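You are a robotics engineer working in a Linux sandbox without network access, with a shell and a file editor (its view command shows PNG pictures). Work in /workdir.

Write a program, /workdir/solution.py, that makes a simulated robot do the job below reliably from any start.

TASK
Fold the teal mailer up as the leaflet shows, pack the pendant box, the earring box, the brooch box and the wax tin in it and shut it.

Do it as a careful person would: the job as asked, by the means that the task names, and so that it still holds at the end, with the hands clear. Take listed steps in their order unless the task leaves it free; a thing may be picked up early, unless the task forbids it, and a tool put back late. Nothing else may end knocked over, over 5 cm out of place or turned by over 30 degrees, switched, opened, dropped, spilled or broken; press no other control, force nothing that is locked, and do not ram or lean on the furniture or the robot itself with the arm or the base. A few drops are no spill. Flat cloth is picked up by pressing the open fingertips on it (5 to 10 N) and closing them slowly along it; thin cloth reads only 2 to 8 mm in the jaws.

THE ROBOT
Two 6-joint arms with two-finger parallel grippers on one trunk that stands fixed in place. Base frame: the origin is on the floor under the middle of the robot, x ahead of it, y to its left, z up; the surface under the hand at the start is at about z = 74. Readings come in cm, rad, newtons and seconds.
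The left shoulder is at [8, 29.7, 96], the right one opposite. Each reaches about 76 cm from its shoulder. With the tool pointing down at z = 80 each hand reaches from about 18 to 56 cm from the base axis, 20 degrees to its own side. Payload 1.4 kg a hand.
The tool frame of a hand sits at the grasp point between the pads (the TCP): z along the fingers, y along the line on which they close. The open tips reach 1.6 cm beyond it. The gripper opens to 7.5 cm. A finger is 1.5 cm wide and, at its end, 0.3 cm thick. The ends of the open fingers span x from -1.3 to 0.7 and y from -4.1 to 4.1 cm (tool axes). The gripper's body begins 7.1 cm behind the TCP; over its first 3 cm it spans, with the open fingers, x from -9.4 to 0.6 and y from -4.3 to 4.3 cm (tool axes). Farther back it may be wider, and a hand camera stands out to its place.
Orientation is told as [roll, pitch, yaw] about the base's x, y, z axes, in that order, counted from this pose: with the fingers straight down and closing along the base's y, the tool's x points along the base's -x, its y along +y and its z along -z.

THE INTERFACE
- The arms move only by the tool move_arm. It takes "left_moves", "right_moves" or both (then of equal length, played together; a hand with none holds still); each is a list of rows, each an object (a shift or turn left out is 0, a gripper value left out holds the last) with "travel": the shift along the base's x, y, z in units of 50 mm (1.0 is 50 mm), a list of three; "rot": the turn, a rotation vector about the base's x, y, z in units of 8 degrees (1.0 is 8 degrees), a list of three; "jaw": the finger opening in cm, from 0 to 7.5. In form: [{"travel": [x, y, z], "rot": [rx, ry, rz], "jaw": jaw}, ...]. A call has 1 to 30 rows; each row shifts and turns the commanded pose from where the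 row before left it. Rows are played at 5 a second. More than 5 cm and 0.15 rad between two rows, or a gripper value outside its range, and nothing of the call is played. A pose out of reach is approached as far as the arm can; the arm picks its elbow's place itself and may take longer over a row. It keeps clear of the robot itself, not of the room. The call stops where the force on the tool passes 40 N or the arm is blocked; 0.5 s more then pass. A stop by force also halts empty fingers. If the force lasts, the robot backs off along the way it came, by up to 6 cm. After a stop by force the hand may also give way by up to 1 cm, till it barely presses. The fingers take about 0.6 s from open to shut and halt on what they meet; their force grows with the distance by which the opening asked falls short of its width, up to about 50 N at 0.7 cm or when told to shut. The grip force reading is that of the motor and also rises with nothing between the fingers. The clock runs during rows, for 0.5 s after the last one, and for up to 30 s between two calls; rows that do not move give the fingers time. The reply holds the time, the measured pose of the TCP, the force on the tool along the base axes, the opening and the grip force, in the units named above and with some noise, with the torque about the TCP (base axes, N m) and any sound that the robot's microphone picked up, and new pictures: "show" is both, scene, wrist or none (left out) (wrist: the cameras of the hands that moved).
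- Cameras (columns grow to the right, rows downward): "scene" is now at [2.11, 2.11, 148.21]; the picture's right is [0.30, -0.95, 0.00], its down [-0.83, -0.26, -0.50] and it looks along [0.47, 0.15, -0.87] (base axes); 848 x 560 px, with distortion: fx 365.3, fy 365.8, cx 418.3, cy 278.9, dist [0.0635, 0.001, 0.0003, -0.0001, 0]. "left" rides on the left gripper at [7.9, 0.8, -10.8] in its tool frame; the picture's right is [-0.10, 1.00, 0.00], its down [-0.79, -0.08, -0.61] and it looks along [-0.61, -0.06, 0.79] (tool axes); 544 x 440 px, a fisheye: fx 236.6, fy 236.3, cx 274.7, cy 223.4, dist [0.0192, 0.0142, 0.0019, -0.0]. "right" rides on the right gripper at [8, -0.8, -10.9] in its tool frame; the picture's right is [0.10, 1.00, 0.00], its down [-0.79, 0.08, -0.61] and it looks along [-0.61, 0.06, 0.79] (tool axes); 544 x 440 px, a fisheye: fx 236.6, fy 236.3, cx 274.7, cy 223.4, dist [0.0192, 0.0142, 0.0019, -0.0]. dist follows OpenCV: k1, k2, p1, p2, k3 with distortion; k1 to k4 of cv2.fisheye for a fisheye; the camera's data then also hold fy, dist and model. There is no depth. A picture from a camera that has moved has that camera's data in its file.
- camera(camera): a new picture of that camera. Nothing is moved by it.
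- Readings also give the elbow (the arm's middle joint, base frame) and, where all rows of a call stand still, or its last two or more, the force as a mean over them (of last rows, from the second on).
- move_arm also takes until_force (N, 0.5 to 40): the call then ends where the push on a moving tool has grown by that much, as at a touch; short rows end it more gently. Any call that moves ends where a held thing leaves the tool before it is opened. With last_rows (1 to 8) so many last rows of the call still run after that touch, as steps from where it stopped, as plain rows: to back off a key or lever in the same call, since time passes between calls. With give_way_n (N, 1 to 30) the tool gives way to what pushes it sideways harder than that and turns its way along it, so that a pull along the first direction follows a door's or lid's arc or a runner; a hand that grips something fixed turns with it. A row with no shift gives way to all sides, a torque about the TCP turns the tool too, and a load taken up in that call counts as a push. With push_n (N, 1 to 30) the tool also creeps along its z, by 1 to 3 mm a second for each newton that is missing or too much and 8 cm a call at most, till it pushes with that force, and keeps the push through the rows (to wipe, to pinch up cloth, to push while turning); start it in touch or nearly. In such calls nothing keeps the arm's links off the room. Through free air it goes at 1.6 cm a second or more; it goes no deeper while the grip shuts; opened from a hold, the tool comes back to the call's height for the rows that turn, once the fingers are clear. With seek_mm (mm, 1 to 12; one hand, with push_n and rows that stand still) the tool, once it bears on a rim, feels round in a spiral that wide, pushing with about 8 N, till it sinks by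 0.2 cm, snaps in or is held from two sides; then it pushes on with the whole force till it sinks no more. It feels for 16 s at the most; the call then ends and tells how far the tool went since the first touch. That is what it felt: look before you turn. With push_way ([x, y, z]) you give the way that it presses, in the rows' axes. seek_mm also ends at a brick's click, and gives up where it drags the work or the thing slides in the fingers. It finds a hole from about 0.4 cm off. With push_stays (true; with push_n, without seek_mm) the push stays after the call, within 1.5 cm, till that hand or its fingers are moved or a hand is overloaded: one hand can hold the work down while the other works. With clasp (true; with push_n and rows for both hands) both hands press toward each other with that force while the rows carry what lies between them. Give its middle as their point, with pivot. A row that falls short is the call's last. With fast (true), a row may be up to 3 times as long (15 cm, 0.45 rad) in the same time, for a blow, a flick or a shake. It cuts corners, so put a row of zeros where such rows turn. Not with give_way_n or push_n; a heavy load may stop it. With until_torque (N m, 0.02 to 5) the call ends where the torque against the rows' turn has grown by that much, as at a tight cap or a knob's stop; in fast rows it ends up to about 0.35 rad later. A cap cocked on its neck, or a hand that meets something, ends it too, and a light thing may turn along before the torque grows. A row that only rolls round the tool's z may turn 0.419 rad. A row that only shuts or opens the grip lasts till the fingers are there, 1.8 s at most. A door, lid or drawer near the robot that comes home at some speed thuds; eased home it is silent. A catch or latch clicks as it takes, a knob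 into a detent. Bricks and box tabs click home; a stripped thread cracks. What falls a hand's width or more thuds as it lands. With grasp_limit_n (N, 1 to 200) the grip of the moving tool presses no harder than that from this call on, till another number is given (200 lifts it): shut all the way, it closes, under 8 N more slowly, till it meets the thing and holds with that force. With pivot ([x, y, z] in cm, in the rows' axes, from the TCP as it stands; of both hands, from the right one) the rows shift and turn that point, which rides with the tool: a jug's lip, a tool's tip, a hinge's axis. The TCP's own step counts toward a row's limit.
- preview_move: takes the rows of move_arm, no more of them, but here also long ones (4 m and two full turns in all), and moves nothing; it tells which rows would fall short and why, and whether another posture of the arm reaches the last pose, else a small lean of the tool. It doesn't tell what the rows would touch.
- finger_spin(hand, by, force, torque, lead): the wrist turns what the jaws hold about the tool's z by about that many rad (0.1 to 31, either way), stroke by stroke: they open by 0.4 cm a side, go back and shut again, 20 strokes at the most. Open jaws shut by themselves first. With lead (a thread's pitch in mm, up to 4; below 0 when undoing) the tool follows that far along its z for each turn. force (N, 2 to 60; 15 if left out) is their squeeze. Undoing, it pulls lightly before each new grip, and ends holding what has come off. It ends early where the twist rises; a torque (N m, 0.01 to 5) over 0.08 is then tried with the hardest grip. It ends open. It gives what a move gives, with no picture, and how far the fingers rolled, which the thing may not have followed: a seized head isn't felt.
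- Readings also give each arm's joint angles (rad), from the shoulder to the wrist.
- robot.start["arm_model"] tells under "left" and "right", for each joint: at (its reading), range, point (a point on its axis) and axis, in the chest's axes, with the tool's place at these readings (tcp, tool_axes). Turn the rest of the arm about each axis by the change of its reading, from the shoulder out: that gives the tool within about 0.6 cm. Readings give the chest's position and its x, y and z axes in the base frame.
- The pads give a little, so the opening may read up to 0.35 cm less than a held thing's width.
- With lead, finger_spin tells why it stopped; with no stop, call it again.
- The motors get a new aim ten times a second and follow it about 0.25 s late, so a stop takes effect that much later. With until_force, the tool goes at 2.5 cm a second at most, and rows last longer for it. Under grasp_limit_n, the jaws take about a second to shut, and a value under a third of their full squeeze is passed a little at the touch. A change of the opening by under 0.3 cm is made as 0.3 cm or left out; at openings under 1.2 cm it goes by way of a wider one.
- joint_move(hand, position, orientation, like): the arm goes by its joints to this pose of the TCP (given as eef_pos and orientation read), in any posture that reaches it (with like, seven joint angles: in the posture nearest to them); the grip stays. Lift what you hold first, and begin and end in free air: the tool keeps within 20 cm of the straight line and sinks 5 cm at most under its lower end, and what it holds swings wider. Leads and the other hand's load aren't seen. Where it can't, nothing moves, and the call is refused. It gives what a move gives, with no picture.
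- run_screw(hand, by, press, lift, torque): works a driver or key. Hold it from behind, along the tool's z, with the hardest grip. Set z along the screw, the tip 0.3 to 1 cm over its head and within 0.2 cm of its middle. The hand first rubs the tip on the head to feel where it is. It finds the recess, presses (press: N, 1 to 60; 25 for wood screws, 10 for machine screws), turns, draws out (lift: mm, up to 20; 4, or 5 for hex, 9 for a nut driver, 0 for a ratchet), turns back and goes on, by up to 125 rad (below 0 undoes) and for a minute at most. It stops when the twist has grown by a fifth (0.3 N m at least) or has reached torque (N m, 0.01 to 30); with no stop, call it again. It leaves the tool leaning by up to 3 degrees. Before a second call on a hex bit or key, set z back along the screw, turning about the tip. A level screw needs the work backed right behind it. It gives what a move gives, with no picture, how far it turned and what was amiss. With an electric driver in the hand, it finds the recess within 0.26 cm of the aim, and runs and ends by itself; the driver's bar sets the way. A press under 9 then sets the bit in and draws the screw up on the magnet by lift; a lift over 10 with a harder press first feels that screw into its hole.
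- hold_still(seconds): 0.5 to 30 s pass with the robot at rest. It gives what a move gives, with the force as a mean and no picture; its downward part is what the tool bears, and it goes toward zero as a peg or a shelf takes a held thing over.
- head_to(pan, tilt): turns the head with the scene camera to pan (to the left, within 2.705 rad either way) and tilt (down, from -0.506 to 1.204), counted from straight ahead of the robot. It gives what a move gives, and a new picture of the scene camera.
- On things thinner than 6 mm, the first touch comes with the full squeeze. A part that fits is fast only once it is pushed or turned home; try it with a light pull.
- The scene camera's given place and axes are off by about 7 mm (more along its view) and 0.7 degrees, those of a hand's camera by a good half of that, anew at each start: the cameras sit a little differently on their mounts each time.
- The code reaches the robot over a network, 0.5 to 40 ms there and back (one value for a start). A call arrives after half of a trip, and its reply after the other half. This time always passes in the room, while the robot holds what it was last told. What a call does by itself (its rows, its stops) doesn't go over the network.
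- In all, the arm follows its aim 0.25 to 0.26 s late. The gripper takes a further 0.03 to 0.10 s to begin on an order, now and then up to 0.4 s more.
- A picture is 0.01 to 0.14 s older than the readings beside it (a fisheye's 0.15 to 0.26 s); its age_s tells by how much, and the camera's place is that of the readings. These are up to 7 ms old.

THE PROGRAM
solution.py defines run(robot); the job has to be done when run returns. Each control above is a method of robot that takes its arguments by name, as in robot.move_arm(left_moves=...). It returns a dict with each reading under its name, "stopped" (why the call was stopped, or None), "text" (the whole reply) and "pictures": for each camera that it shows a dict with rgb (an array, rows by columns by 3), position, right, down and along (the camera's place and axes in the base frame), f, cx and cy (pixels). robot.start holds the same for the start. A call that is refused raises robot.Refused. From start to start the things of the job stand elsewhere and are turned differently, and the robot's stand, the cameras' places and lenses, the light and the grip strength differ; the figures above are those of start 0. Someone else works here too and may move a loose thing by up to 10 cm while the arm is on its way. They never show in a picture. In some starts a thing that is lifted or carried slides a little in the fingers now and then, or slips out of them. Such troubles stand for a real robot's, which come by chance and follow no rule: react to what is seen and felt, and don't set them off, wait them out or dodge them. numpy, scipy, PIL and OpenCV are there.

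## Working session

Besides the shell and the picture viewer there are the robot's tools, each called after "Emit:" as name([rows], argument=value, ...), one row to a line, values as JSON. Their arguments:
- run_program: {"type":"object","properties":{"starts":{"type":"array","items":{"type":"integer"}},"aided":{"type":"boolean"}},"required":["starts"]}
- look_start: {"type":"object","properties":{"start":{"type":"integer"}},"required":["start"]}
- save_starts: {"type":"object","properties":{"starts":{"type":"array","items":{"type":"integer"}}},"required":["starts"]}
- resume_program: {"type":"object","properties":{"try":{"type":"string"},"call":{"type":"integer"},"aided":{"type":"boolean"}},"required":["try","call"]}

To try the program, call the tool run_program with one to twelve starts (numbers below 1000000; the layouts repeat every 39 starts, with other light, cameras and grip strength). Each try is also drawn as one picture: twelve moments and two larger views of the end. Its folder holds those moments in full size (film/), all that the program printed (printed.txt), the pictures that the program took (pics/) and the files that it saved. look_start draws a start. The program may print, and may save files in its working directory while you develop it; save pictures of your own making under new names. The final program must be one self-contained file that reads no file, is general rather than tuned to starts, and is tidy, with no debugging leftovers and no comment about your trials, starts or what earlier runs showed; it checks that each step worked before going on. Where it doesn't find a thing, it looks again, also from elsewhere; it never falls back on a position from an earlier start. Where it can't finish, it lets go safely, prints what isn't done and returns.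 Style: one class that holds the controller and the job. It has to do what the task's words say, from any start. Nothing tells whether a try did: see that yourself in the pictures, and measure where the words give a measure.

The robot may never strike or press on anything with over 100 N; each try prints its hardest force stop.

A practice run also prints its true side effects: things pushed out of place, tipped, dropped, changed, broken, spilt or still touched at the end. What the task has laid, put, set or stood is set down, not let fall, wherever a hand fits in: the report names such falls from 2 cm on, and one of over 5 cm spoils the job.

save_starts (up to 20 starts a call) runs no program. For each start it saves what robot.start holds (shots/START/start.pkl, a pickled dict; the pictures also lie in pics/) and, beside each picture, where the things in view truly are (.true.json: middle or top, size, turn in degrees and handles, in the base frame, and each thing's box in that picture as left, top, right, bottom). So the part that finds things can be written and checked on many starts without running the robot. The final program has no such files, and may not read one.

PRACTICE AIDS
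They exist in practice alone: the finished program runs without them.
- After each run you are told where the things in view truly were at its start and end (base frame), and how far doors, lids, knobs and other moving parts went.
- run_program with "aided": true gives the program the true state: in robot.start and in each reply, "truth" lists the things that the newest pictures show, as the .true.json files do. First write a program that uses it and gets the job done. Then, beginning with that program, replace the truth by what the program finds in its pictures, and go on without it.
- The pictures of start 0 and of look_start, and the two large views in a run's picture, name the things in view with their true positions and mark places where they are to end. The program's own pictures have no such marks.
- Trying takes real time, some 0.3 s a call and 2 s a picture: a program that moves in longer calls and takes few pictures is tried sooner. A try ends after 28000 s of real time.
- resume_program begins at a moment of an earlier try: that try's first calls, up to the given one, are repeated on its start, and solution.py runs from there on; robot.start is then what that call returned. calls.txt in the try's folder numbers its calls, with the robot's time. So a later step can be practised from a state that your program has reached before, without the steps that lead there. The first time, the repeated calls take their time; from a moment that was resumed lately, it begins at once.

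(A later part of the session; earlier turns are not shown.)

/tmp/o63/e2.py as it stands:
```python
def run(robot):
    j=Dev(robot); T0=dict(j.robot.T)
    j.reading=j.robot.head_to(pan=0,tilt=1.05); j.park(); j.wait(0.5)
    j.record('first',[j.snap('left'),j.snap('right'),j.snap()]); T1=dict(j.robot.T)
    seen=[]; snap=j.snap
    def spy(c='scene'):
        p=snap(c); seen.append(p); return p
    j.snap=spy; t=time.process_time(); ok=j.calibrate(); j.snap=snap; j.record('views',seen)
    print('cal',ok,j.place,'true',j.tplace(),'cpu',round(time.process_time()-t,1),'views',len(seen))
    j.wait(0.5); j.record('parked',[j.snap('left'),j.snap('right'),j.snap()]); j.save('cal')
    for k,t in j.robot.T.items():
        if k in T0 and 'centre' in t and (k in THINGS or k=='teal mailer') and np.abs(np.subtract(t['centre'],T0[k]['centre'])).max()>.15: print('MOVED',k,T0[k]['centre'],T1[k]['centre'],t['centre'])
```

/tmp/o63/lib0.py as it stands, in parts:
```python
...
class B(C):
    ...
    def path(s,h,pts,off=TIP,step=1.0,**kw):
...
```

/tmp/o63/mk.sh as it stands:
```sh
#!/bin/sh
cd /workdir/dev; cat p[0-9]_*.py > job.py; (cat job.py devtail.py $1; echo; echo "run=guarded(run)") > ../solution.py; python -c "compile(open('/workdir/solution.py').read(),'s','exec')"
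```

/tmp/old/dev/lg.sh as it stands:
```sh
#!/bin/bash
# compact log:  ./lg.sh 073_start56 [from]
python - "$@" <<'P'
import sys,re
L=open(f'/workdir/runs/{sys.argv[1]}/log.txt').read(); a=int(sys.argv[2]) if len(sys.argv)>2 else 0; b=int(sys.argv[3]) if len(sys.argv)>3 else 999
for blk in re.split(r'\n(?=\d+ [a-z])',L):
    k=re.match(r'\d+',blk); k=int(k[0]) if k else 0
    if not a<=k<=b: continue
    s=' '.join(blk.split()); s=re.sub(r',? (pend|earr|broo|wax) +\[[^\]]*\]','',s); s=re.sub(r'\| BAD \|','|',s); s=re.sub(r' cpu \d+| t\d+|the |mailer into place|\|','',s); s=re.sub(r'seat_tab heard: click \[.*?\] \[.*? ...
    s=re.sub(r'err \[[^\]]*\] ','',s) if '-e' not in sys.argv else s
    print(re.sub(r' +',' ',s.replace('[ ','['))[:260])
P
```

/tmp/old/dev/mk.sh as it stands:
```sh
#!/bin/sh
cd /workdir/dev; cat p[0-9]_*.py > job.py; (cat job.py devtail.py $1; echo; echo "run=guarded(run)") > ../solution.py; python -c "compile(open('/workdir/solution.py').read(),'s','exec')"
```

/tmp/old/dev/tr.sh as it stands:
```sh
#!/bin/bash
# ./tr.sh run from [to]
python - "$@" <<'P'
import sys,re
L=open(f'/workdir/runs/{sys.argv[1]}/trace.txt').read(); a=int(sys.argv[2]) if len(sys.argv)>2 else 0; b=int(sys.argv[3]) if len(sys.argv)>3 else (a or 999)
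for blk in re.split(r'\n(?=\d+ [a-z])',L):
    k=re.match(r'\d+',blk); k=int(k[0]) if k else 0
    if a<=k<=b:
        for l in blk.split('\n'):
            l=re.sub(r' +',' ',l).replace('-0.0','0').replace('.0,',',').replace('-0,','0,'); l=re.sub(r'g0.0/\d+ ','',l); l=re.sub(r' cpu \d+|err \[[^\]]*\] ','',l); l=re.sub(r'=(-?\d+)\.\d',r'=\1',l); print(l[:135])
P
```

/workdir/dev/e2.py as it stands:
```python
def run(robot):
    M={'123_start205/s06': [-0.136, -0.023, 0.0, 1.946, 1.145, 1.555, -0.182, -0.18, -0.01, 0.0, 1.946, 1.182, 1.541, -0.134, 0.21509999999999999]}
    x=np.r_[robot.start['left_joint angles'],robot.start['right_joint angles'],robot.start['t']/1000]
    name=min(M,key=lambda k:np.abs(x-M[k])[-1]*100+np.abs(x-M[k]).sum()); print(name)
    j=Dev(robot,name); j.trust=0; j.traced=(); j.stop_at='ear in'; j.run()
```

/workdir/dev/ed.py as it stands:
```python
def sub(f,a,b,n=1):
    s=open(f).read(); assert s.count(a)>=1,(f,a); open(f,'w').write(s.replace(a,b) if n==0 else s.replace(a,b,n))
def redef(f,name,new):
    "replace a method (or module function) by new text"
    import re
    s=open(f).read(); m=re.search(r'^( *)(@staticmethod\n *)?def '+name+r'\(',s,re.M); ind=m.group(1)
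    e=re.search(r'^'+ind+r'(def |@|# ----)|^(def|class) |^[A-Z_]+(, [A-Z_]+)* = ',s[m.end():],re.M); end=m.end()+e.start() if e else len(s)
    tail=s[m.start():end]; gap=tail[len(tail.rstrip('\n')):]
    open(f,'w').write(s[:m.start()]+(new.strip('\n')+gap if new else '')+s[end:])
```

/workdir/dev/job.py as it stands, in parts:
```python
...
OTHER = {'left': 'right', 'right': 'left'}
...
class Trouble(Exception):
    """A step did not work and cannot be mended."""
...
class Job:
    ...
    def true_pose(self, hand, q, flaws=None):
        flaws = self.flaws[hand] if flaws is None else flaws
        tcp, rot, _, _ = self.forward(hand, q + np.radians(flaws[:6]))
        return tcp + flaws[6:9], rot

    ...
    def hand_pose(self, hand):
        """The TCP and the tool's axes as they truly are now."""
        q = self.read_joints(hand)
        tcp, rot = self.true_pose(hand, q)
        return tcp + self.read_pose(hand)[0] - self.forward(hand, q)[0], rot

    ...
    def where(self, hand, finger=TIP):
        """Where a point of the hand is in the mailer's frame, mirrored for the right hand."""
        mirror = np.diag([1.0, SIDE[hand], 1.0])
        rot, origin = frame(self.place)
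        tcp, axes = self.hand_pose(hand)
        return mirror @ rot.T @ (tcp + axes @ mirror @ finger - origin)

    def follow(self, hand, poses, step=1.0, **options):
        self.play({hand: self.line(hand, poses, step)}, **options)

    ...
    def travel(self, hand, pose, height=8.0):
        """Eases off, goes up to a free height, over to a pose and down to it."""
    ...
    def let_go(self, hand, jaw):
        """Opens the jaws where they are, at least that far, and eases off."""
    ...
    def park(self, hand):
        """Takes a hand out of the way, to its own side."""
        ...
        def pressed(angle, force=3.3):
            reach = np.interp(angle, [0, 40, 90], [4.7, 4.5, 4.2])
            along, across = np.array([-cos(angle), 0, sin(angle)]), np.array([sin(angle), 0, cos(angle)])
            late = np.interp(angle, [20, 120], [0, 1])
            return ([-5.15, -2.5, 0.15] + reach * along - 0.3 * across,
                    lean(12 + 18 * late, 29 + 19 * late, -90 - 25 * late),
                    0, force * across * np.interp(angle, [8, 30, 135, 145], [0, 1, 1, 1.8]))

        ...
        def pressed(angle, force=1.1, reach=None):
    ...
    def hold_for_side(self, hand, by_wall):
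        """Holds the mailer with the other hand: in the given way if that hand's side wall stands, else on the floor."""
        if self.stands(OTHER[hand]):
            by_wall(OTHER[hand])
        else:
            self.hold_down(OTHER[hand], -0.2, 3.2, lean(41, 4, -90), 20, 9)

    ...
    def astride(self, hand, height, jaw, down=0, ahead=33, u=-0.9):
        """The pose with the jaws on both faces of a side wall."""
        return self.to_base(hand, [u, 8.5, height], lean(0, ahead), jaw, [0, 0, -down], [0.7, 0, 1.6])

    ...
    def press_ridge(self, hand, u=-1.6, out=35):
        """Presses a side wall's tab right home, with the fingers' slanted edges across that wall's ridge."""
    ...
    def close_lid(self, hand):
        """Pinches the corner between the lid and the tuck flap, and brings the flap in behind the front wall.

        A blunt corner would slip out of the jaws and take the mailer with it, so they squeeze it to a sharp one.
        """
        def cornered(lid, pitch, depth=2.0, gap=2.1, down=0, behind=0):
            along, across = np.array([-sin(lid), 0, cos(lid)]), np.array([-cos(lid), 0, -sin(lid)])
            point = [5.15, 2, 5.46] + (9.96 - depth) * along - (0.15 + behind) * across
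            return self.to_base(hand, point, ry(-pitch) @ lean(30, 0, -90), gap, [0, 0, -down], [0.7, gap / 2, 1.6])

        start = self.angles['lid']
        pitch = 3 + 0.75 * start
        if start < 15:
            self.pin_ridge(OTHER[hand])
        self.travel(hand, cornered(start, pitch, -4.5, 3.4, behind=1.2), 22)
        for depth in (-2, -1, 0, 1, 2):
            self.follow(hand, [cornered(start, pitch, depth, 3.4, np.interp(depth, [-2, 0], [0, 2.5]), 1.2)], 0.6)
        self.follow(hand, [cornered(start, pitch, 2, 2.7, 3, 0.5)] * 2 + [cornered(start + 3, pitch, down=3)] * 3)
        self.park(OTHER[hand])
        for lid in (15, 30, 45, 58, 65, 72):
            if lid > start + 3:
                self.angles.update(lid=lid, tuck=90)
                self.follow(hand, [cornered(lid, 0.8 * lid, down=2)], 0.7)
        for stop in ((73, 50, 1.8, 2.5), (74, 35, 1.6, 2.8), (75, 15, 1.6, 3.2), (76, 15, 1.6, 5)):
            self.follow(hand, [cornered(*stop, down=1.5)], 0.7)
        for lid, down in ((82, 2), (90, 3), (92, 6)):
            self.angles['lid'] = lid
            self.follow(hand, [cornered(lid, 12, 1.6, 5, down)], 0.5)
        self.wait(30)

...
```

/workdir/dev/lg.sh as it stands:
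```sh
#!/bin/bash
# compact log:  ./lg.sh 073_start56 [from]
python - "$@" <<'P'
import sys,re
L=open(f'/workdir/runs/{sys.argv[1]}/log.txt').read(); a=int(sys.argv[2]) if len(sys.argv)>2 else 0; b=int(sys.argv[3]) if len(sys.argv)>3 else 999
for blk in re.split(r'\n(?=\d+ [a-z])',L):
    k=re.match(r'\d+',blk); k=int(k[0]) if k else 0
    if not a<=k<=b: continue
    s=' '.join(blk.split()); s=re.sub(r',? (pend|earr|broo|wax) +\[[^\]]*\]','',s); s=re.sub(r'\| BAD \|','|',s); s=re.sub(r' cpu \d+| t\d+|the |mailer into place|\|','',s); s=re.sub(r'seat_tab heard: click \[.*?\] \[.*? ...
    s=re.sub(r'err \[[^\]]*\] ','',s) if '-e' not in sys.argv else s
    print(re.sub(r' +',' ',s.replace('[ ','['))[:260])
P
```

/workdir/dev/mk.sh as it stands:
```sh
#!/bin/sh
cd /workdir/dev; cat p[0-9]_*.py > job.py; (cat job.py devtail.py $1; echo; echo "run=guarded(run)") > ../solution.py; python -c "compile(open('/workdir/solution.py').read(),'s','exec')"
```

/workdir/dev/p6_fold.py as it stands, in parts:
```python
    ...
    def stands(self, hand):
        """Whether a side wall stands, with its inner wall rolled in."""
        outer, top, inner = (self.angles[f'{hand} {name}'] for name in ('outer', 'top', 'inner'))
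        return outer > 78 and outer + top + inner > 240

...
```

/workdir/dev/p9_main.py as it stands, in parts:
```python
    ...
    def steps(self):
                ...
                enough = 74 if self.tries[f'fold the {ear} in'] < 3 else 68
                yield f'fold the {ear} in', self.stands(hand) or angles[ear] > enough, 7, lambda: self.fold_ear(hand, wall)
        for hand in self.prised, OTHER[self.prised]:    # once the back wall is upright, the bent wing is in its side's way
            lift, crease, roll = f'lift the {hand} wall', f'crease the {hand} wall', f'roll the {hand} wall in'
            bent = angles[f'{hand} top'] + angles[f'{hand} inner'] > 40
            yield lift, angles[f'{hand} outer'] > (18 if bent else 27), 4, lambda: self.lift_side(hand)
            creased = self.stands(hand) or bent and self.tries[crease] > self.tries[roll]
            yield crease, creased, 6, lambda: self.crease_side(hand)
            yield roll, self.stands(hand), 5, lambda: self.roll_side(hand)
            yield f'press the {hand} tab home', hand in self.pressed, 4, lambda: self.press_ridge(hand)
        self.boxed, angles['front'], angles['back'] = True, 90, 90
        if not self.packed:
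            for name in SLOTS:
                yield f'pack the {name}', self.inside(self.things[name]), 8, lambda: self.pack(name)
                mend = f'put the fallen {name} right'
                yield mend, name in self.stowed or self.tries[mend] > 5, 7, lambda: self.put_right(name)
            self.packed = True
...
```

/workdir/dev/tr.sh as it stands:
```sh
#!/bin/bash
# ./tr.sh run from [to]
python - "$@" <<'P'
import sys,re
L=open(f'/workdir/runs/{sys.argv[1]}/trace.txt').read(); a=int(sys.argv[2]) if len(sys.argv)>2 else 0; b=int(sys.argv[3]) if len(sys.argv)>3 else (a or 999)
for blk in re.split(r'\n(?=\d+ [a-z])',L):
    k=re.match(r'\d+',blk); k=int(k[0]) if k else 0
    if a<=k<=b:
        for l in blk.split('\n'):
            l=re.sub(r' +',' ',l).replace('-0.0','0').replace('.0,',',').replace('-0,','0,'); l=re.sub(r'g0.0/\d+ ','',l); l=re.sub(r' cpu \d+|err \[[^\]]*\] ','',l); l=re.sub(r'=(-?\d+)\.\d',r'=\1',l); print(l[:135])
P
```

```bash
cd /workdir/dev; grep -n "lag(\|clicks\|\.pressed" p[0-9]_*.py devtail.py; cat ed.py; cat p5_move.py p7_pack.py
```

```text
p2_arm.py:14:        self.clicks = 0                                         # how many have been heard
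p2_arm.py:27:        self.pressed = set()                                    # the sides whose tab has been pressed home
p2_arm.py:101:    def lag(self, hand):
p2_arm.py:133:            self.clicks += 'heard: click' in self.reading['text']
p5_move.py:93:                dip = 0.1 + 0.15 * self.stalls + self.lag(hand)
p6_fold.py:79:        other, under = OTHER[hand], ([-8.7, -2.5, 0.75 - self.lag(hand)], pressed(55)[1])
p6_fold.py:192:        """One finger stands the outer wall up and backs it, while the other rolls the inner wall in until its tab clicks."""
p6_fold.py:198:        clicks = self.clicks
p6_fold.py:199:        self.pressed.discard(hand)
p6_fold.py:218:        self.seat_tab(hand, clicks)
p6_fold.py:224:    def seat_tab(self, hand, clicks):
p6_fold.py:235:                if self.clicks > clicks:
p6_fold.py:250:        self.pressed.add(hand)
p9_main.py:46:            yield f'press the {hand} tab home', hand in self.pressed, 4, lambda: self.press_ridge(hand)
def sub(f,a,b,n=1):
    s=open(f).read(); assert s.count(a)>=1,(f,a); open(f,'w').write(s.replace(a,b) if n==0 else s.replace(a,b,n))
def redef(f,name,new):
    "replace a method (or module function) by new text"
    import re
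    s=open(f).read(); m=re.search(r'^( *)(@staticmethod\n *)?def '+name+r'\(',s,re.M); ind=m.group(1)
    e=re.search(r'^'+ind+r'(def |@|# ----)|^(def|class) |^[A-Z_]+(, [A-Z_]+)* = ',s[m.end():],re.M); end=m.end()+e.start() if e else len(s)
    tail=s[m.start():end]; gap=tail[len(tail.rstrip('\n')):]
    open(f,'w').write(s[:m.start()]+(new.strip('\n')+gap if new else '')+s[end:])

    # ---- shifting the mailer ----

    def obstacles(self, but=None):
        """Points on the leaflet, on a wall at the table's ends and on the things that lie about."""
        points = [self.leaflet + [0, 0, z] for z in range(0, 21, 3)]
        points += [grid(np.arange(15, 80, 2), self.table[1:], z).reshape(-1, 3) for z in range(0, 31, 3)]
        for name, spot in self.things.items():
            if name != but:
                corners = corners_of(name, spot, THINGS[name][2])
                points += [corners + (np.roll(corners, 1, 0) - corners) * k for k in (0, 0.25, 0.5, 0.75)]
        return np.vstack(points)

    def raised(self, place):
        """Points on the edges of the card that stand off the table."""
        card = card_points(self.angles, place)
        return card[card[:, 2] > TABLE + 0.6]

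    def can_reach(self, hand, pose, obstacles, margin=1.2, bend=0.55):
        """Whether a hand gets into a pose, clear of obstacles and with its elbow still bent that far."""
        if (np.linalg.norm(pose[0] - 20 * pose[1][:, 2] - self.arm[hand]['point'][1]) > 58
                or grazes(pose, obstacles, margin) or grazes(pose, PLATE, margin + 0.6)):
            return False
        q, spare = self.inverse(hand, *pose[:2])
        return spare > 0.06 and q[2] > bend

    def is_doubted(self, spot, within):
        return any(np.hypot(*(doubted[:2] - spot[:2])) < within for doubted in self.doubted)

    def pushes(self, goal):
        """Pushes at the card's edges, the most useful first: the fingertip's way, and where the mailer ends."""
        def room(at, turn):
            x, y = ((card[::3, :2] - middle) @ rz(turn)[:2, :2].T + at).T
            return min(1.5, foot.query(np.c_[x, y])[0].min(), (np.minimum(self.beyond(y - 1), self.beyond(y + 1)) - x).min())

        card = card_points(self.angles, (0, 0, 0)) - [0, 0, TABLE]
        middle = card[:, :2].mean(0)
        radius = 0.9 * np.sqrt(((card[:, :2] - middle)**2).sum(1).mean())
        low = EDGE_CUT & (card[:, 2] < 0.5)
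        rim, outward = card[low, :2], EDGE_NORMAL[low, :2]
        roomy = cKDTree(card[:, :2]).query(rim + 1.2 * outward)[0] > 1.1
        beside = [cKDTree(rim).query(rim + side * outward[:, ::-1] * [1, -1])[0] < 0.3 for side in (-1, 1)]
        foot = cKDTree(np.unique(self.obstacles()[:, :2], axis=0))
        start, target = (rz(place[2])[:2, :2] @ middle + place[:2] for place in (self.place, goal))
        first, options = room(start, self.place[2]), []
        fit = roomy & beside[0] & beside[1]
        for (point, normal), slant in product(zip(rim[fit][::3], outward[fit][::3]), (-12, 0, 12)):
            force, arm = -rz(slant)[:2, :2] @ normal, point - middle
            rate = np.degrees(arm[0] * force[1] - arm[1] * force[0]) / radius**2
            at, turn, crowding = start, self.place[2], 0
            way = [at + rz(turn)[:2, :2] @ (arm + k * normal) for k in (1.2, 0.3)]
            for _ in range(min(14, int(45 / (0.7 * abs(rate) + 1e-3)))):
                at, turn = at + 0.7 * rz(turn + 0.35 * rate)[:2, :2] @ force, turn + 0.7 * rate
                axes, free = rz(turn)[:2, :2], room(at, turn)
                way, crowding = way + [at + axes @ (arm - 0.1 * normal)], max(crowding, first - free)
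                miss = np.hypot(np.linalg.norm(at - target), radius * np.radians(wrap(turn - goal[2])))
                if (min(way[0][0], way[-1][0]) > max(self.table[0] + 1, 21) and at[0] > min(self.table[0] + 8, start[0])
                        and not self.is_doubted(way[0], 0.6)):
                    options.append((miss + 4 * crowding - free, np.array(way), np.r_[at - axes @ middle, turn]))
        return [option[1:] for option in sorted(options, key=lambda option: option[0])]

    def pusher(self, way, end):
        """A hand and its poses for drawing a fingertip along a way on the table, or None.

        The fingers trail the wrist, since a fingertip that points ahead jams on the table.
        """
        obstacles, raised = self.obstacles(), (self.raised(self.place), self.raised(end))
        heading = np.r_[way[-1] - way[1], 0] / np.linalg.norm(way[-1] - way[1])
        for hand in sorted(SIDE, key=lambda hand: -SIDE[hand] * way[:, 1].mean()):
            away = np.r_[way.mean(0) - self.arm[hand]['point'][0][:2], 0]
            ahead = np.degrees(np.arctan2(away[1], away[0]))
            for back, turn in product((0, 15, 28, 38), (0, 35, -35)):
                tilt = 12 * heading - back * away / np.linalg.norm(away)
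                axes = spin(np.radians(np.cross([0, 0, 1], tilt))) @ rz(ahead + turn) @ DOWN
                poses = [(np.r_[point, TABLE] - axes @ lowest(axes), axes, 0, FREE) for point in way]
                if (tilt @ heading > 6 and np.linalg.norm(tilt) < 42
                        and not any(grazes(poses[k], raised[k], 1.5) for k in (0, -1))
                        and all(self.can_reach(hand, poses[k], obstacles) for k in (0, -1))):
                    return hand, poses
        return None

    def shove(self):
        """Gives the mailer one push toward its place: a lower and longer one, if the last one has not moved it."""
        stalled = np.linalg.norm((self.place - self.shoved) * [1, 1, 0.2]) < 0.4
        self.stalls = np.clip(self.stalls + (1 if stalled else -0.5), 0, 4)
        pushes = ((way, end) for way, end in self.pushes(self.goal()) if len(way) > 2 + self.stalls)
        for way, end in islice(pushes, 600):
            if (found := self.pusher(way, end)):
                hand, poses = found
                first, last = ((tcp + [0, 0, 1], *rest) for tcp, *rest in (poses[0], poses[-2]))
                self.doubted, self.shoved = self.doubted[-1:] + [way[0]], self.place
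                self.travel(hand, first, 8)
                dip = 0.1 + 0.15 * self.stalls + self.lag(hand)
                self.follow(hand, [(tcp - [0, 0, dip], *rest) for tcp, *rest in poses] + [last], 0.7)
                self.place = end
                return
        raise Trouble('no hand reaches an edge to push at')

    def on_front(self, hand, jaw=0, tip=0, down=0):
        """The pose with the jaws on the standing front wall, with the mailer's other side tipped up by that angle."""
        wall, pivot = self.angles['front'], np.array([0, 20, 0])
        point, axes = np.array([-5.15 - 3.2 * cos(wall), 3.4, 0.15 + 3.2 * sin(wall)]), ry(wall - 90) @ lean(28, 0, -90)
        return self.to_base(hand, pivot + rx(-tip) @ (point - pivot), rx(-tip) @ axes, jaw, [0, 0, -down], [0.7, 0, 1.6])

    def hold_front(self, hand):
        self.travel(hand, self.on_front(hand, 3), 9)
        self.follow(hand, [self.on_front(hand)] * 6, grasp_limit_n=30)

    def drag(self):
        """Takes the mailer by its front wall and draws it onto the bench."""
        hand = 'left' if self.place[1] > 0 else 'right'
        self.hold_front(hand)
        self.place = BENCH.copy()
        self.follow(hand, [self.on_front(hand)], 0.6)

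    def stage(self):
        """The lid's angle at this stage, and how near to the robot the mailer may lie for its next fold."""
        back = self.angles['back']
        back, nearest = (0, 29) if back < 30 else (38, 34) if back < 62 else (75, 40.5)
        return back, max(nearest, min(self.table[0] + 8, 40.6))

    def clearance(self, points):
        return (self.beyond(points[:, 1]) - points[:, 0]).min()

    def lid_room(self, place):
        """For each hand, how far it stays from the leaflet when it gets behind the lid. 3 is plenty."""
        back = self.stage()[0]
        rot, origin = frame(place)
        sweep = np.array([[24 - back / 20 if back < 62 else 0, v, 0] for v in range(12, 31, 2)])
        return {hand: min(3, self.clearance(sweep * [1, side, 1] @ rot.T + origin)) for hand, side in SIDE.items()}

    def goal(self):
        """The place nearest to the bench where the mailer and a hand behind it keep clear of the leaflet."""
        back, nearest = self.stage()
        places = product(np.arange(nearest + 1.5, 42.1 if back else 41.1, 0.5), (-1, 0, 1), (-3, 0, 3))
        for place in sorted(places, key=lambda place: np.linalg.norm((place - BENCH) * [1, 1.5, 0.6])):
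            if min(max(self.lid_room(place).values()), self.clearance(card_points({'back': back}, place))) > 2:
                return np.array(place, float)
        return np.array([nearest + 1.2, 0, 0])

    def lies_well(self):
        x, y, turn = self.place
        nearest = self.stage()[1]
        farthest = BENCH[0] + 1.5 if max(self.lid_room(self.place).values()) > 0.8 else nearest + 1.8
        slack = 1.5 if self.angles['front'] > 60 else 2.4
        return nearest < x < farthest and abs(y) < slack and abs(wrap(turn)) < 2.6 * slack

    # ---- moving the things ----

    @staticmethod
    def span(name, turn):
        """A thing's width between jaws that head that far off its long side."""
        length, width, _ = THINGS[name]
        return length if abs(sin(turn)) > 0.7 else width

    @staticmethod
    def clasp(spot, grip, height, jaw=None):
        """The pose with the jaws across a thing at a spot, with that thing so far off the table.

        A grip is the hand's heading from the thing's long side, its pitch, and how far the tips stay before the middle.
        """
        turn, pitch, before = grip
        rot, origin = frame(np.add(spot, [0, 0, turn]))
        axes = rot @ lean(0, pitch)
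        return origin + rot @ [-before, 0, height + 0.4] - axes @ lowest(axes), axes, jaw, FREE

    def can_grip(self, hand, name, spot, grip, bend=0.55):
        obstacles = np.vstack([self.obstacles(name), self.raised(self.place)])
        return all(self.can_reach(hand, self.clasp(spot, grip, height, self.span(name, grip[0]) + 2), obstacles, 0.6, bend)
                   for height in (0, 3))

    def packing_grip(self, name, spot):
        """The hand and the grip with which a thing can go from a spot straight into its slot, or None."""
        hand = 'left' if spot[1] > 0 else 'right'
        for turn in np.array([0, -30, 30]) - spot[2] if name == 'wax tin' else (90, -90):
            grip = (turn, *SLOTS[name][2:])
            if cos(spot[2] + turn) > 0.5 and self.can_grip(hand, name, spot, grip):
                return hand, grip
        return None

    def elbow_room(self):
        """The outline of the table's part that the mailer and the hands still need."""
        goal = self.goal()
        way = wrap(goal - self.place)
        points = [card_points(self.angles, self.place + k * way) for k in np.linspace(0, 1, 6)]
        wide = 18 if all(map(self.stands, SIDE)) else 23
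        points += [grid(x + np.array([-8, 8]), y + np.array([-wide, wide])).reshape(-1, 3) for x, y, _ in (goal, BENCH)]
        return cv2.convexHull(np.vstack(points)[:, :2].astype(np.float32))

    def is_ready(self, name, spot, room, margin=3.0):
        """Whether a thing at a spot is out of the way, and handy for packing."""
        return (spot[0] < 55 and cv2.pointPolygonTest(room, tuple(map(float, spot[:2])), True) < -margin
                and self.packing_grip(name, spot) is not None)

    def free_spots(self, name, hand):
        """Spots on the hand's side where a thing would be ready, and would leave the others so; the handiest first."""
        room, was = self.elbow_room(), self.things[name]
        others = [other for other, spot in self.things.items() if other != name and self.is_ready(other, spot, room)]
        best = (BENCH[0] + 2.5 * SLOTS[name][0], 31)
        taken = [spot for other, spot in self.things.items() if other != name]
        for x, y in sorted(product(range(28, 54, 2), range(27, 47, 2)), key=lambda at: np.hypot(*np.subtract(at, best))):
            spot = np.array([x, y * SIDE[hand], 90.0])
            if x > self.table[0] + 4.5 and all(np.hypot(*(spot - at)[:2]) > 8.5 for at in taken):
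                self.things[name] = spot
                fits = (self.is_ready(name, spot, room, 5)
                        and all(self.is_ready(other, self.things[other], room) for other in others))
                self.things[name] = was
                if fits:
                    yield spot

    def pick(self, hand, name, grip):
        """Looks at a thing from close by, takes it and lifts it a little."""
        was, width = self.things[name], self.span(name, grip[0])
        over = self.above(hand, *self.clasp(was, grip, 0)[:2], 8)[0]
        self.travel(hand, (*over[:2], min(7.5, width + 2.2), FREE), 8)
        self.wait(0.5)
        spot = self.find_thing(self.snap(hand), name, was, 3)
        if spot is None or np.hypot(*(spot - was)[:2]) > 1.5:
            if not self.is_doubted(was, 1):
                self.doubted.append(was)
                raise Trouble(f'the {name} is not where it was')
            spot = was.copy()
        spot[2] = was[2] if name == 'wax tin' else was[2] + (spot[2] - was[2] + 45) % 90 - 45
        self.follow(hand, [self.clasp(spot, grip, 3)], 1.5)
        self.take(hand, name, spot, grip, width - 0.7, width + 0.7 + abs(sin(2 * grip[0])))      # a slanted grip reads wider
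        self.follow(hand, [self.clasp(spot, grip, 3.3)])

    def take(self, hand, name, spot, grip, least, most, floor=0.0):
        """Lowers the open jaws round a thing and shuts them; their opening tells whether they have it."""
        self.follow(hand, [self.clasp(spot, grip, floor)], 0.8)
        self.follow(hand, [self.clasp(spot, grip, floor, 0)] * 6, grasp_limit_n=18)
        if not least < self.reading[f'{hand}_finger_gap'] < most:
            raise Trouble(f'the jaws missed the {name}')
        self.load = hand, self.clasp(spot, grip, floor)

    def set_down(self, hand, name, spot, grip, floor=0.0):
        self.follow(hand, [self.clasp(spot, grip, floor - 0.05)], 0.8)
        self.load, self.things[name] = None, spot
        jaw = self.reading[f'{hand}_finger_gap'] + 0.9
        self.follow(hand, [self.clasp(spot, grip, floor, jaw)] * 3 + [self.clasp(spot, grip, 3)], 1.2, grasp_limit_n=200)

    def is_open(self, start, goal):
        """Whether a thing can be carried low from one spot to another, past the mailer's walls."""
        walls = self.raised(self.place)
        gaps = cKDTree(walls[walls[:, 2] > TABLE + 2, :2]).query(np.linspace(start, goal, 20)[:, :2])[0]
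        return gaps.min() > min(gaps[0], 7) - 0.3

    def ways_aside(self, name):
        """Hands and grips that can take a thing to a spot where it is ready for packing, and those spots."""
        spot = self.things[name]
        for hand in sorted(SIDE, key=lambda hand: -SIDE[hand] * spot[1]):
            away = spot[:2] - self.arm[hand]['point'][0][:2]
            ahead = np.degrees(np.arctan2(away[1], away[0])) - spot[2]
            turns = (ahead + np.array([0, -30, 30, -60, 60, -90, 90]) if name == 'wax tin'
                     else sorted((0, 90, 180, 270), key=lambda turn: -cos(turn - ahead)))
            short = 0.3 if name == 'wax tin' else 1.2       # a round thing slips from jaws that stay short of its middle
            choices = product(((0.9, 0), (0.7, 0.75 * short), (0.5, short), (0.33, short)), (0, -10, 10, -20, 20), turns,
                              (20, 30, 10, 38, 0, 44, 48, 51, -15, -30))
            grips = list(islice((grip for (bend, before), twist, turn, pitch in choices
                                 if self.can_grip(hand, name, spot, grip := (turn + twist, pitch, before), bend)), 6))
            goals = islice((goal for goal in self.free_spots(name, hand) if self.is_open(spot, goal)), 6)
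            for goal, grip, swing in product(goals, grips, (0, -35, 35, 180, 145, 215)):
                goal = np.r_[goal[:2], swing - grip[0] if name == 'wax tin' else swing + 90]
                if (abs(wrap(goal[2] - spot[2])) < 140 and abs(wrap(goal[2] + grip[0])) < 95
                        and self.packing_grip(name, goal) and self.can_grip(hand, name, goal, grip)):
                    yield name, hand, grip, goal

    def set_aside(self, name, hand, grip, goal):
        self.pick(hand, name, grip)
        self.follow(hand, [self.clasp(goal, grip, 3.3)], 2)
        self.set_down(hand, name, goal, grip)

    def way_in(self, hand, name, turn):
        """A thing's spots on its way into the mailer: beside the wall, just within it, and in its slot."""
        rot, origin = frame(self.place)
        u, v = SLOTS[name][:2]
        return [np.r_[(origin + rot @ [*point, 0])[:2], self.place[2] - turn]
                for point in ((-3, 17 * SIDE[hand]), (u - 0.5, 3 * SIDE[hand]), (u, v))]

    def stow(self, hand, name, grip):
        """Sets a thing down in its slot, and takes the hand out of the mailer."""
        gate, within, slot = self.way_in(hand, name, grip[0])
        self.set_down(hand, name, slot, grip, CARD)
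        self.stowed[name] = slot
        self.follow(hand, [self.clasp(within, grip, 7), self.clasp(gate, grip, 7)], 2)

    def pack(self, name):
        """Carries a thing over the side wall into its slot."""
        self.stowed.pop(name, None)
        if not self.packing_grip(name, self.things[name]):
            return self.nudge(name, [BENCH[0], np.copysign(31, self.things[name][1])])
        hand, grip = self.packing_grip(name, self.things[name])
        self.pick(hand, name, grip)
        gate, within, slot = self.way_in(hand, name, grip[0])
        way = (gate, 3.3), (gate, 7.2), (within, 7.2), (within, 4), (slot, 3.5)
        self.follow(hand, [self.clasp(spot, grip, height) for spot, height in way], 2)
        self.stow(hand, name, grip)

    def put_right(self, name):
        """Takes a thing that has fallen into the mailer, and sets it down squarely in its slot."""
        rot, origin = frame(self.place)
        u, v, _ = ([*self.things[name][:2], TABLE] - origin) @ rot
        if abs(v) > 7.3 - THINGS[name][0] / 2 and self.round % 3 < 2:       # no finger fits between it and the wall
            return self.nudge(name, self.place[:2])
        hand = 'left' if v > 0 else 'right'
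        spot = np.r_[(origin + rot @ [np.clip(u, -2.2, 2.6), np.clip(v, -3.6, 3.6), 0])[:2], self.place[2]]
        grip = (0, np.interp(u, [-1.8, 2.45], [27, 43]), np.interp(u, [-1.8, 2.45], [0.1, 0.6]))
        final = (0, *SLOTS[name][2:])
        gate, _, slot = self.way_in(hand, name, 0)
        self.travel(hand, self.clasp(gate, grip, 7, min(7.5, THINGS[name][0] + 2.4)), 8)
        self.follow(hand, [self.clasp(spot, grip, 7)], 2)
        self.take(hand, name, spot, grip, 1.4, 6.3, CARD)
        self.follow(hand, [self.clasp(spot, grip, 3), self.clasp(slot, final, 3)])
        self.stow(hand, name, final)

    def nudge(self, name, goal):
        """Draws a thing that the jaws cannot get at toward a goal, with a fingertip on its lid."""
        spot = self.things[name][:2]
        heading = (goal - spot) / np.linalg.norm(goal - spot)
        way = spot - 0.4 * heading, spot + 4 * heading
        obstacles = np.vstack([self.obstacles(name), self.raised(self.place)])
        hands = sorted(SIDE, key=lambda hand: -SIDE[hand] * (spot[1] - self.place[1]))
        for hand, turn, ahead, out in product(hands, (-90, -45, 0), (10, 20, 30, 42), (20, 0)):
            axes = lean(out, ahead, turn)
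            over, start, end = (self.to_base(hand, [x, SIDE[hand] * y, z], axes, 0, finger=lowest(axes), place=(0, 0, 0))
                                for (x, y), z in ((way[0], 6), (way[0], 2.5), (way[1], 2.5)))
            if all(self.can_reach(hand, pose, obstacles, 0.6) for pose in (start, end)):
                break
        else:
            raise Trouble(f'no hand gets at the {name}')
        if self.inside(spot):
            self.pin_ridge(OTHER[hand])
        self.travel(hand, over, 9)
        path = [(self.joints[hand], 0, FREE)] * 16 + self.line(hand, [(over[0] + end[0] - start[0], *end[1:])], 0.5)
        self.play({hand: path}, push_n=5, push_way=[0, 0, -1])
        self.take_aim(hand)
        self.adrift.add(hand)
```

```bash
cd /workdir/dev; cat > /tmp/ed1.py <<'P'
from ed import *
sub('p2_arm.py',"        self.clicks = 0                                         # how many have been heard\n","")
sub('p2_arm.py',"        self.pressed = set()                                    # the sides whose tab has been pressed home\n",
"""        self.rolled = None                                      # the side whose wall was rolled in last
        self.seated = set()                                     # the sides whose tab has clicked into its slot
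        self.pressed = set()                                    # the sides whose tab has been pressed home
""")
sub('p2_arm.py',"            self.clicks += 'heard: click' in self.reading['text']\n",
"            if 'heard: click' in self.reading['text']:\n                self.seated.add(self.rolled)\n")
redef('p2_arm.py','lag','''
    def lag(self, hand):
        """How far the joints' friction, or something in its way, keeps a hand off its aim."""
        return self.hand_pose(hand)[0] - self.true_pose(hand, self.joints[hand])[0]
''')
sub('p5_move.py',"self.stalls + self.lag(hand)","self.stalls + np.clip(self.lag(hand)[2], 0, 0.5)")
sub('p6_fold.py',"0.75 - self.lag(hand)]","0.75 - np.clip(self.lag(hand)[2], 0, 0.5)]")
sub('p6_fold.py',"        clicks = self.clicks\n        self.pressed.discard(hand)\n","        self.rolled, self.seated, self.pressed = hand, self.seated - {hand}, self.pressed - {hand}\n")
sub('p6_fold.py',"self.seat_tab(hand, clicks)","self.seat_tab(hand)")
redef('p6_fold.py','seat_tab','''
    def seat_tab(self, hand):
        """Grips the wall lightly, lower down if need be, and draws its tab off the floor and down into the slot."""
        self.follow(hand, [self.astride(hand, 1, 1.4)] * 3, grasp_limit_n=200)
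        for height, grip in ((4.2, 13), (3.4, 12), (3.4, 10), (3.4, 12)):
            self.follow(hand, [self.astride(hand, height, 1.4)] * 2, 0.6, grasp_limit_n=200)
            self.follow(hand, [self.astride(hand, height, 0)] * 6, grasp_limit_n=grip)
            if height > 4:
                self.let_go(OTHER[hand], 3)
                self.park(OTHER[hand])
            if self.reading[f'{hand}_finger_gap'] > 1.05:           # the inner wall has sprung away from the slot
                self.follow(hand, [self.astride(hand, height, 0)] * 6, grasp_limit_n=25)
            for down in range(7, 32, 3):
                self.follow(hand, [self.astride(hand, height - down / 40, 0, down)] * 2)
                if hand in self.seated:
                    return
                if (self.reading[f'{hand}_force'][2] > 26 or self.where(hand)[2] < 1.5
                        or self.reading[f'{hand}_gripper_force'] > 30):     # a hard grip binds the inner wall on the ears
                    break
            self.follow(hand, [self.astride(hand, height - 0.4, jaw) for jaw in (0, 1.4, 1.4, 1.4)], grasp_limit_n=200)
        self.let_go(hand, 7.5)

    def seat_again(self, hand):
        """Takes a fresh hold on a wall that stands although its tab has not clicked."""
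        self.pressed.discard(hand)
        self.hold_for_side(hand, self.hold_side)
        self.travel(hand, self.astride(hand, 1, 4), 8)
        self.follow(hand, [self.astride(hand, 1, 0)] * 8, grasp_limit_n=25)
        self.seat_tab(hand)
''')
sub('p9_main.py',"""hand in self.pressed, 4, lambda: self.press_ridge(hand)
""","""hand in self.pressed, 8, lambda: self.press_ridge(hand)
            yield f'seat the {hand} tab', hand in self.seated, 4, lambda: self.seat_again(hand)
""")
sub('p8_shut.py',"""                self.follow(hand, [cornered(lid, 0.8 * lid, down=2)], 0.7)
""","""                self.follow(hand, [cornered(lid, 0.8 * lid, down=2)], 0.7)
                if np.linalg.norm(self.lag(hand)) > 2.4:
                    self.let_go(hand, 6)
                    raise Trouble('the lid is stuck')
""")
P
PYTHONPATH=.:$PYTHONPATH python /tmp/ed1.py; cat mkm.py; python - <<'P'
import pickle,sys
sys.path.insert(0,'/workdir/dev')
P
./mk.sh e1.py; awk 'length>125' job.py
```

```text
# python mkm.py "extra" run/sNN ... : one resume program for several moments; prints the calls
import sys,pickle,os
M={}
for s in sys.argv[2:]:
    d=pickle.load(open(f'/workdir/runs/{s}.pkl','rb')); M[s]=list(d['reading']['left_joint angles'])+list(d['reading']['right_joint angles'])+[d['reading']['t']/1000]; print(s.split('/')[0],d['n'],'k',d['k'])
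open('e2.py','w').write(f'''def run(robot):
    M={M!r}
    x=np.r_[robot.start['left_joint angles'],robot.start['right_joint angles'],robot.start['t']/1000]
    name=min(M,key=lambda k:np.abs(x-M[k])[-1]*100+np.abs(x-M[k]).sum()); print(name)
    j=Dev(robot,name); j.trust=0; j.traced=(); {sys.argv[1]}; j.run()
''')
os.system('./mk.sh e2.py')
```

```bash
cd /workdir/dev; python mkm.py "j.seated={'right'}; j.rolled='left'; j.traced=('roll','seat'); j.stop_at='earring'" 126_start244/s28 126_start244/s30
```

```text
126_start244 527 k 28
126_start244 621 k 30
```

Emit:
resume_program(try="126_start244", call=621, aided=true)

```text
start 244: the program ran to its end; ended at 1385 s after 159 calls; force stops 0; side effects: none; picture: runs/127_start244/film.png
truly, at the start (base frame, cm): teal mailer middle [33.6, 9.9, 74.1], turned 158.0 degrees; pendant box middle [53.7, 29.0, 74.9], turned -126.0 degrees; teal mailer inside top [33.4, 9.5, 74.3], turned 158.0 degrees; earring box middle [46.3, -23.9, 74.9], turned 99.0 degrees; brooch box middle [48.8, -12.9, 74.9], turned 111.0 degrees; wax tin middle [44.8, 27.0, 74.8], turned 160.0 degrees; teal mailer left lid wing middle [36.7, -8.1, 74.1], turned to 0.0 degrees (shut 90.0, open 0.0); teal mailer lid middle [27.8, -4.4, 74.1], turned to -0.0 degrees (shut 90.0, open 0.0); teal mailer tuck flap middle [25.1, -11.2, 74.1], turned to -0.0 degrees (shut 90.0, open 0.0); teal mailer left back ear middle [40.7, -1.2, 74.1], turned to 0.0 degrees (shut 90.0, open 0.0); teal mailer back wall middle [30.7, 2.6, 74.1], turned to -0.0 degrees (shut 90.0, open 0.0); teal mailer right lid wing middle [18.9, -0.9, 74.1], turned to 0.0 degrees (shut 90.0, open 0.0); teal mailer right front ear middle [26.5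, 21.0, 74.1], turned to -0.0 degrees (shut 90.0, open 0.0); teal mailer left outer wall middle [44.3, 5.6, 74.1], turned to -0.0 degrees (shut 90.0, open 0.0); teal mailer right back ear middle [20.8, 6.8, 74.1], turned to 0.0 degrees (shut 90.0, open 0.0); teal mailer right outer wall middle [22.9, 14.2, 74.1], turned to -0.0 degrees (shut 90.0, open 0.0)
truly, at the end (base frame, cm): teal mailer middle [42.8, -1.0, 74.1], turned -94.0 degrees; pendant box middle [53.7, 29.0, 74.9], turned -126.0 degrees; teal mailer inside top [43.2, -1.1, 74.3], turned -94.0 degrees; earring box middle [48.8, -30.9, 74.9], turned 89.0 degrees; brooch box middle [39.0, -30.9, 74.9], turned 89.0 degrees; wax tin middle [37.5, 36.6, 74.8], turned 159.0 degrees; teal mailer right lid wing middle [46.8, -10.9, 84.5], turned to 15.9 degrees (shut 90.0, open 0.0); teal mailer left inner wall middle [43.7, 11.5, 78.0], turned to 70.4 degrees (shut 90.0, open 0.0); teal mailer left wall top middle [43.8, 13.0, 75.8], turned to 46.7 degrees (shut 90.0, open 0.0); teal mailer right wall top middle [42.2, -9.5, 79.4], turned to 92.6 degrees (shut 90.0, open 0.0); teal mailer right outer wall middle [42.1, -9.9, 76.8], turned to 89.5 degrees (shut 90.0, open 0.0); teal mailer left front ear middle [40.5, 8.0, 76.7], turned to 80.4 degrees (shut 90.0, open 0.0); teal mailer right inner wall middle [42.2, -9.2, 76.8], turned to 86.6 degrees (shut 90.0, open 0.0); teal mailer left lid wing middle [48.7, 8.2, 84.5], turned to 0.1 degrees (shut 90.0, open 0.0); teal mailer left outer wall middle [43.6, 10.3, 74.8], turned to 15.0 degrees (shut 90.0, open 0.0); teal mailer left back ear middle [46.3, 7.6, 76.7], turned to 80.8 degrees (shut 90.0, open 0.0)
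truly, parts that move: teal mailer left lid wing turns from 90 (shut) to 0 (open) degrees: 0 at the start, 0 to 0.2 on the way, 0.1 at the end; teal mailer lid turns from 90 (shut) to 0 (open) degrees: -0 at the start, -1.2 to 13.8 on the way, -0.7 at the end; teal mailer tuck flap turns from 90 (shut) to 0 (open) degrees: -0 at the start, -2 to 0.4 on the way, -0.7 at the end; teal mailer left back ear turns from 90 (shut) to 0 (open) degrees: 0 at the start, -7.2 to 139.4 on the way, 80.8 at the end; teal mailer back wall turns from 90 (shut) to 0 (open) degrees: -0 at the start, -0.1 to 91.5 on the way, 90 at the end; teal mailer right lid wing turns from 90 (shut) to 0 (open) degrees: 0 at the start, 0 to 36.9 on the way, 15.9 at the end; teal mailer right front ear turns from 90 (shut) to 0 (open) degrees: -0 at the start, -14 to 138.5 on the way, 89.4 at the end; teal mailer left outer wall turns from 90 (shut) to 0 (open) degrees: -0 at the start, -1.8 to 90.5 on the way, 15 at the end
126_start244/s30
Not done: lift the left wall, and all that follows it (4 tries have failed).
```

```bash
cd /workdir/dev; ./lg.sh 127_start244; ./tr.sh 127_start244 31 31
```

```text
31 seat left tab [701] P[40.8 3.3 -3.7] LfrontE=80 LbackE=81 Louter=19 Ltop=62 Linner=67 BAD Rtop 100/92 fit 0.000
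32 draw #1 [710] P[42. -0. -0.6] BAD Rtop 101/92 fit 0.000
33 lift left wall #1 [726] P[41.8 -0.4 -1.3] BAD Ltop 94/62, Linner 36/67 fit 0.000
34 lift left wall #2 [742] P[41.8 -0.6 -2. ] BAD Ltop 102/62, Linner 28/67 fit 0.000
35 crease left wall #1 [764] P[41.8 -0.6 -3.2] Louter=15 Ltop=47 Linner=70 BAD Ltop 65/47, Linner 55/70 fit 0.000
36 lift left wall #3 [780] P[41.8 -0.8 -3.8] BAD Ltop 92/47, Linner 26/70 fit 0.000
31 seat the left tab
 623 travel r -1.3,8.7,3.6 e0.1,0.2,0.1 g3.5/0 F0,1,1 
 625 hold_s r -1.6,8.7,3.4 e-0.2,0.2,-0.1 g0.9/26 F1,1,6 Rinner=87
 627 travel l -0.2,9.2,1.5 e0.3,0.7,0.2 g4.0/1 F1,1,2 o -1.6,9,3.3 F0,-1,6 Louter=2 Ltop=88 Linner=83 43.0 -1.2 -5.0
 629 seat_a l -0.4,8.2,1.4 e0.1,-0.3,0.1 g0.2/26 F-1,-1,0 o -1.6,9,3.3 F0,0,5 Louter=10 Ltop=83 Linner=96
 631 seat_t l -0.4,8.2,1.4 e0.1,-0.3,0.1 g1.4/0 F0,-1,0 o -1.6,9,3.3 F1,0,6 
 633 seat_t l -0.5,8.5,4.4 e-0.1,0,-0.1 g1.4/0 F0,1,-1 o -1.6,9,3.3 F1,-1,5 LfrontE=84 LbackE=84 Louter=17 Ltop=68 Linner=74
 635 seat_t l -0.5,8.6,4.5 e0,0.1,0.1 F-2,1,1 o -1.6,9,3.3 F0,-1,6 LfrontE=86 LbackE=86 Louter=20
 637 let_go r -1.3,8.6,3.5 e0,0.1,0.1 g3.0/0 F1,2,-2 Rtop=91
 640 seat_t l -0.7,9,4.2 e-0.2,0.5,-0.1 F0,1,7 front=90 back=90 LfrontE=81 LbackE=81 Louter=13
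 642 seat_t l -2.5,9.7,3.0 e-2,1.2,-1.2 F0,1,2 LfrontE=86 LbackE=86 Louter=7 Ltop=74 Linner=84 42.1 0.0 0.0
 644 seat_t l -3.7,10.1,2.1 e-3.2,1.6,-2.0 F-1,2,1 LfrontE=89 LbackE=89 Louter=10 Ltop=79 Linner=89 41.8 0.2 2.0
 646 seat_t l -4.4,10.6,1.7 e-3.9,2.1,-2.4 F-2,1,2 Ltop=81 Linner=92 41.5 0.5 3.0
 648 seat_t l -5,11,1.3 e-4.5,2.5,-2.7 F1,0,2 Ltop=84 Linner=95 41.3 0.8 5.0
 650 seat_t l -0.5,8.7,4.2 e-0.1,0.2,0.1 g1.4/0 F1,0,1 Louter=18 Ltop=69 Linner=76 42.5 -0.2 1.0
 652 seat_t l -0.5,8.6,4.0 e-0.1,0.1,0.3 g1.4/0 F0,1,1 Linner=78
 654 seat_t l -0.6,8.6,3.9 e-0.1,0.1,0.2 F-1,1,1 LfrontE=91 LbackE=91
 656 seat_t l -1.1,8.8,3.4 e-0.6,0.3,-0.1 F-2,2,6 Louter=16 Ltop=72 Linner=82
 658 seat_t l -1.1,8.9,3.2 e-0.7,0.4,-0.2 F-2,-1,17 
 660 seat_t l -1.2,8.9,3.1 e-0.8,0.4,-0.3 F-4,0,24 
 662 seat_t l -1.5,9.1,2.8 e-1,0.6,-0.5 F-3,0,25 
 664 seat_t l -1.7,9.2,2.5 e-1.2,0.7,-0.7 F-2,0,23 
 666 seat_t l -1.8,9.3,2.3 e-1.3,0.8,-0.8 F-2,-1,30 LfrontE=89 LbackE=89
 668 seat_t l -0.5,8.7,3.5 e0,0.2,0.2 g1.4/0 F-1,1,2 42.6 0.1 0.0
 670 seat_t l -0.5,8.7,3.8 e0,0.2,0.1 g1.4/0 F1,-2,-1 Linner=80
 672 seat_t l -0.5,8.6,3.7 e-0.1,0.1,0.1 F0,0,-1 LfrontE=82 LbackE=83 Louter=18 Ltop=62 Linner=67
 674 seat_t l -1.9,9.2,2.6 e-1.4,0.7,-0.9 F1,0,1 42.4 0.6 1.0
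 676 seat_t l -2.4,9.4,2.2 e-1.9,0.9,-1.2 F1,0,2 42.1 1.2 2.0
 678 seat_t l -3.6,10,1.4 e-3.1,1.5,-2.0 F0,0,0 41.5 2.3 1.0
 680 seat_t l -0.6,8.6,3.2 e-0.1,0.1,0 g1.4/0 F1,-1,-1 42.0 2.6 -2.0
 682 seat_t l -0.5,8.5,3.7 e0,0,0.1 g1.4/0 F0,0,-1 
 684 seat_t l -0.5,8.5,3.7 e0,0,0.1 F1,0,-1 
 686 seat_t l -2.3,9.4,2.5 e-1.8,0.9,-1.0 F0,0,-0 
 688 seat_t l -3.1,9.8,2.0 e-2.6,1.3,-1.4 F0,0,2 
 690 seat_t l -3.8,10.2,1.5 e-3.3,1.7,-1.8 F-1,1,0 
 692 seat_t l -4.4,10.5,1.0 e-4,2,-2.3 F1,0,2 LfrontE=79 LbackE=81 41.3 3.0 -1.0
 694 seat_t l -0.7,8.7,3.2 e-0.2,0.2,0 g1.4/0 F0,0,-1 41.7 3.2 -4.0
 696 let_go l -0.6,8.7,3.3 e-0.1,0.2,0 g7.5/0 F-1,0,-0 
 [701] t1156 P[40.8 3.3 -3.7] | LfrontE=80 LbackE=81 Louter=19 Ltop=62 Linner=67 | BAD Rtop 100/92 | fit 0.000
```

```bash
cd /workdir/dev; cat > /tmp/ed1.py <<'P'
from ed import *
redef('p6_fold.py','seat_again','')
sub('p9_main.py',"""            yield f'seat the {hand} tab', hand in self.seated, 4, lambda: self.seat_again(hand)
""","")
sub('p9_main.py',"""            yield roll, self.stands(hand), 5, lambda""","""            loose = hand in self.pressed - self.seated      # it may stand on its tab, but would soon spring open
            yield roll, self.stands(hand) and not loose, 6, lambda""")
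P
PYTHONPATH=.:$PYTHONPATH python /tmp/ed1.py; sed -n 36,50p p9_main.py;  python mkm.py "j.seated={'right'}; j.rolled='left'; j.traced=('roll','crease'); j.stop_at='earring'" 126_start244/s28 126_start244/s30
```

```text
                ear = f'{hand} {wall} ear'
                enough = 74 if self.tries[f'fold the {ear} in'] < 3 else 68
                yield f'fold the {ear} in', self.stands(hand) or angles[ear] > enough, 7, lambda: self.fold_ear(hand, wall)
        for hand in self.prised, OTHER[self.prised]:    # once the back wall is upright, the bent wing is in its side's way
            lift, crease, roll = f'lift the {hand} wall', f'crease the {hand} wall', f'roll the {hand} wall in'
            bent = angles[f'{hand} top'] + angles[f'{hand} inner'] > 40
            yield lift, angles[f'{hand} outer'] > (18 if bent else 27), 4, lambda: self.lift_side(hand)
            creased = self.stands(hand) or bent and self.tries[crease] > self.tries[roll]
            yield crease, creased, 6, lambda: self.crease_side(hand)
            loose = hand in self.pressed - self.seated      # it may stand on its tab, but would soon spring open
            yield roll, self.stands(hand) and not loose, 6, lambda: self.roll_side(hand)
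            yield f'press the {hand} tab home', hand in self.pressed, 8, lambda: self.press_ridge(hand)
        self.boxed, angles['front'], angles['back'] = True, 90, 90
        if not self.packed:
            for name in SLOTS:
126_start244 527 k 28
126_start244 621 k 30
```

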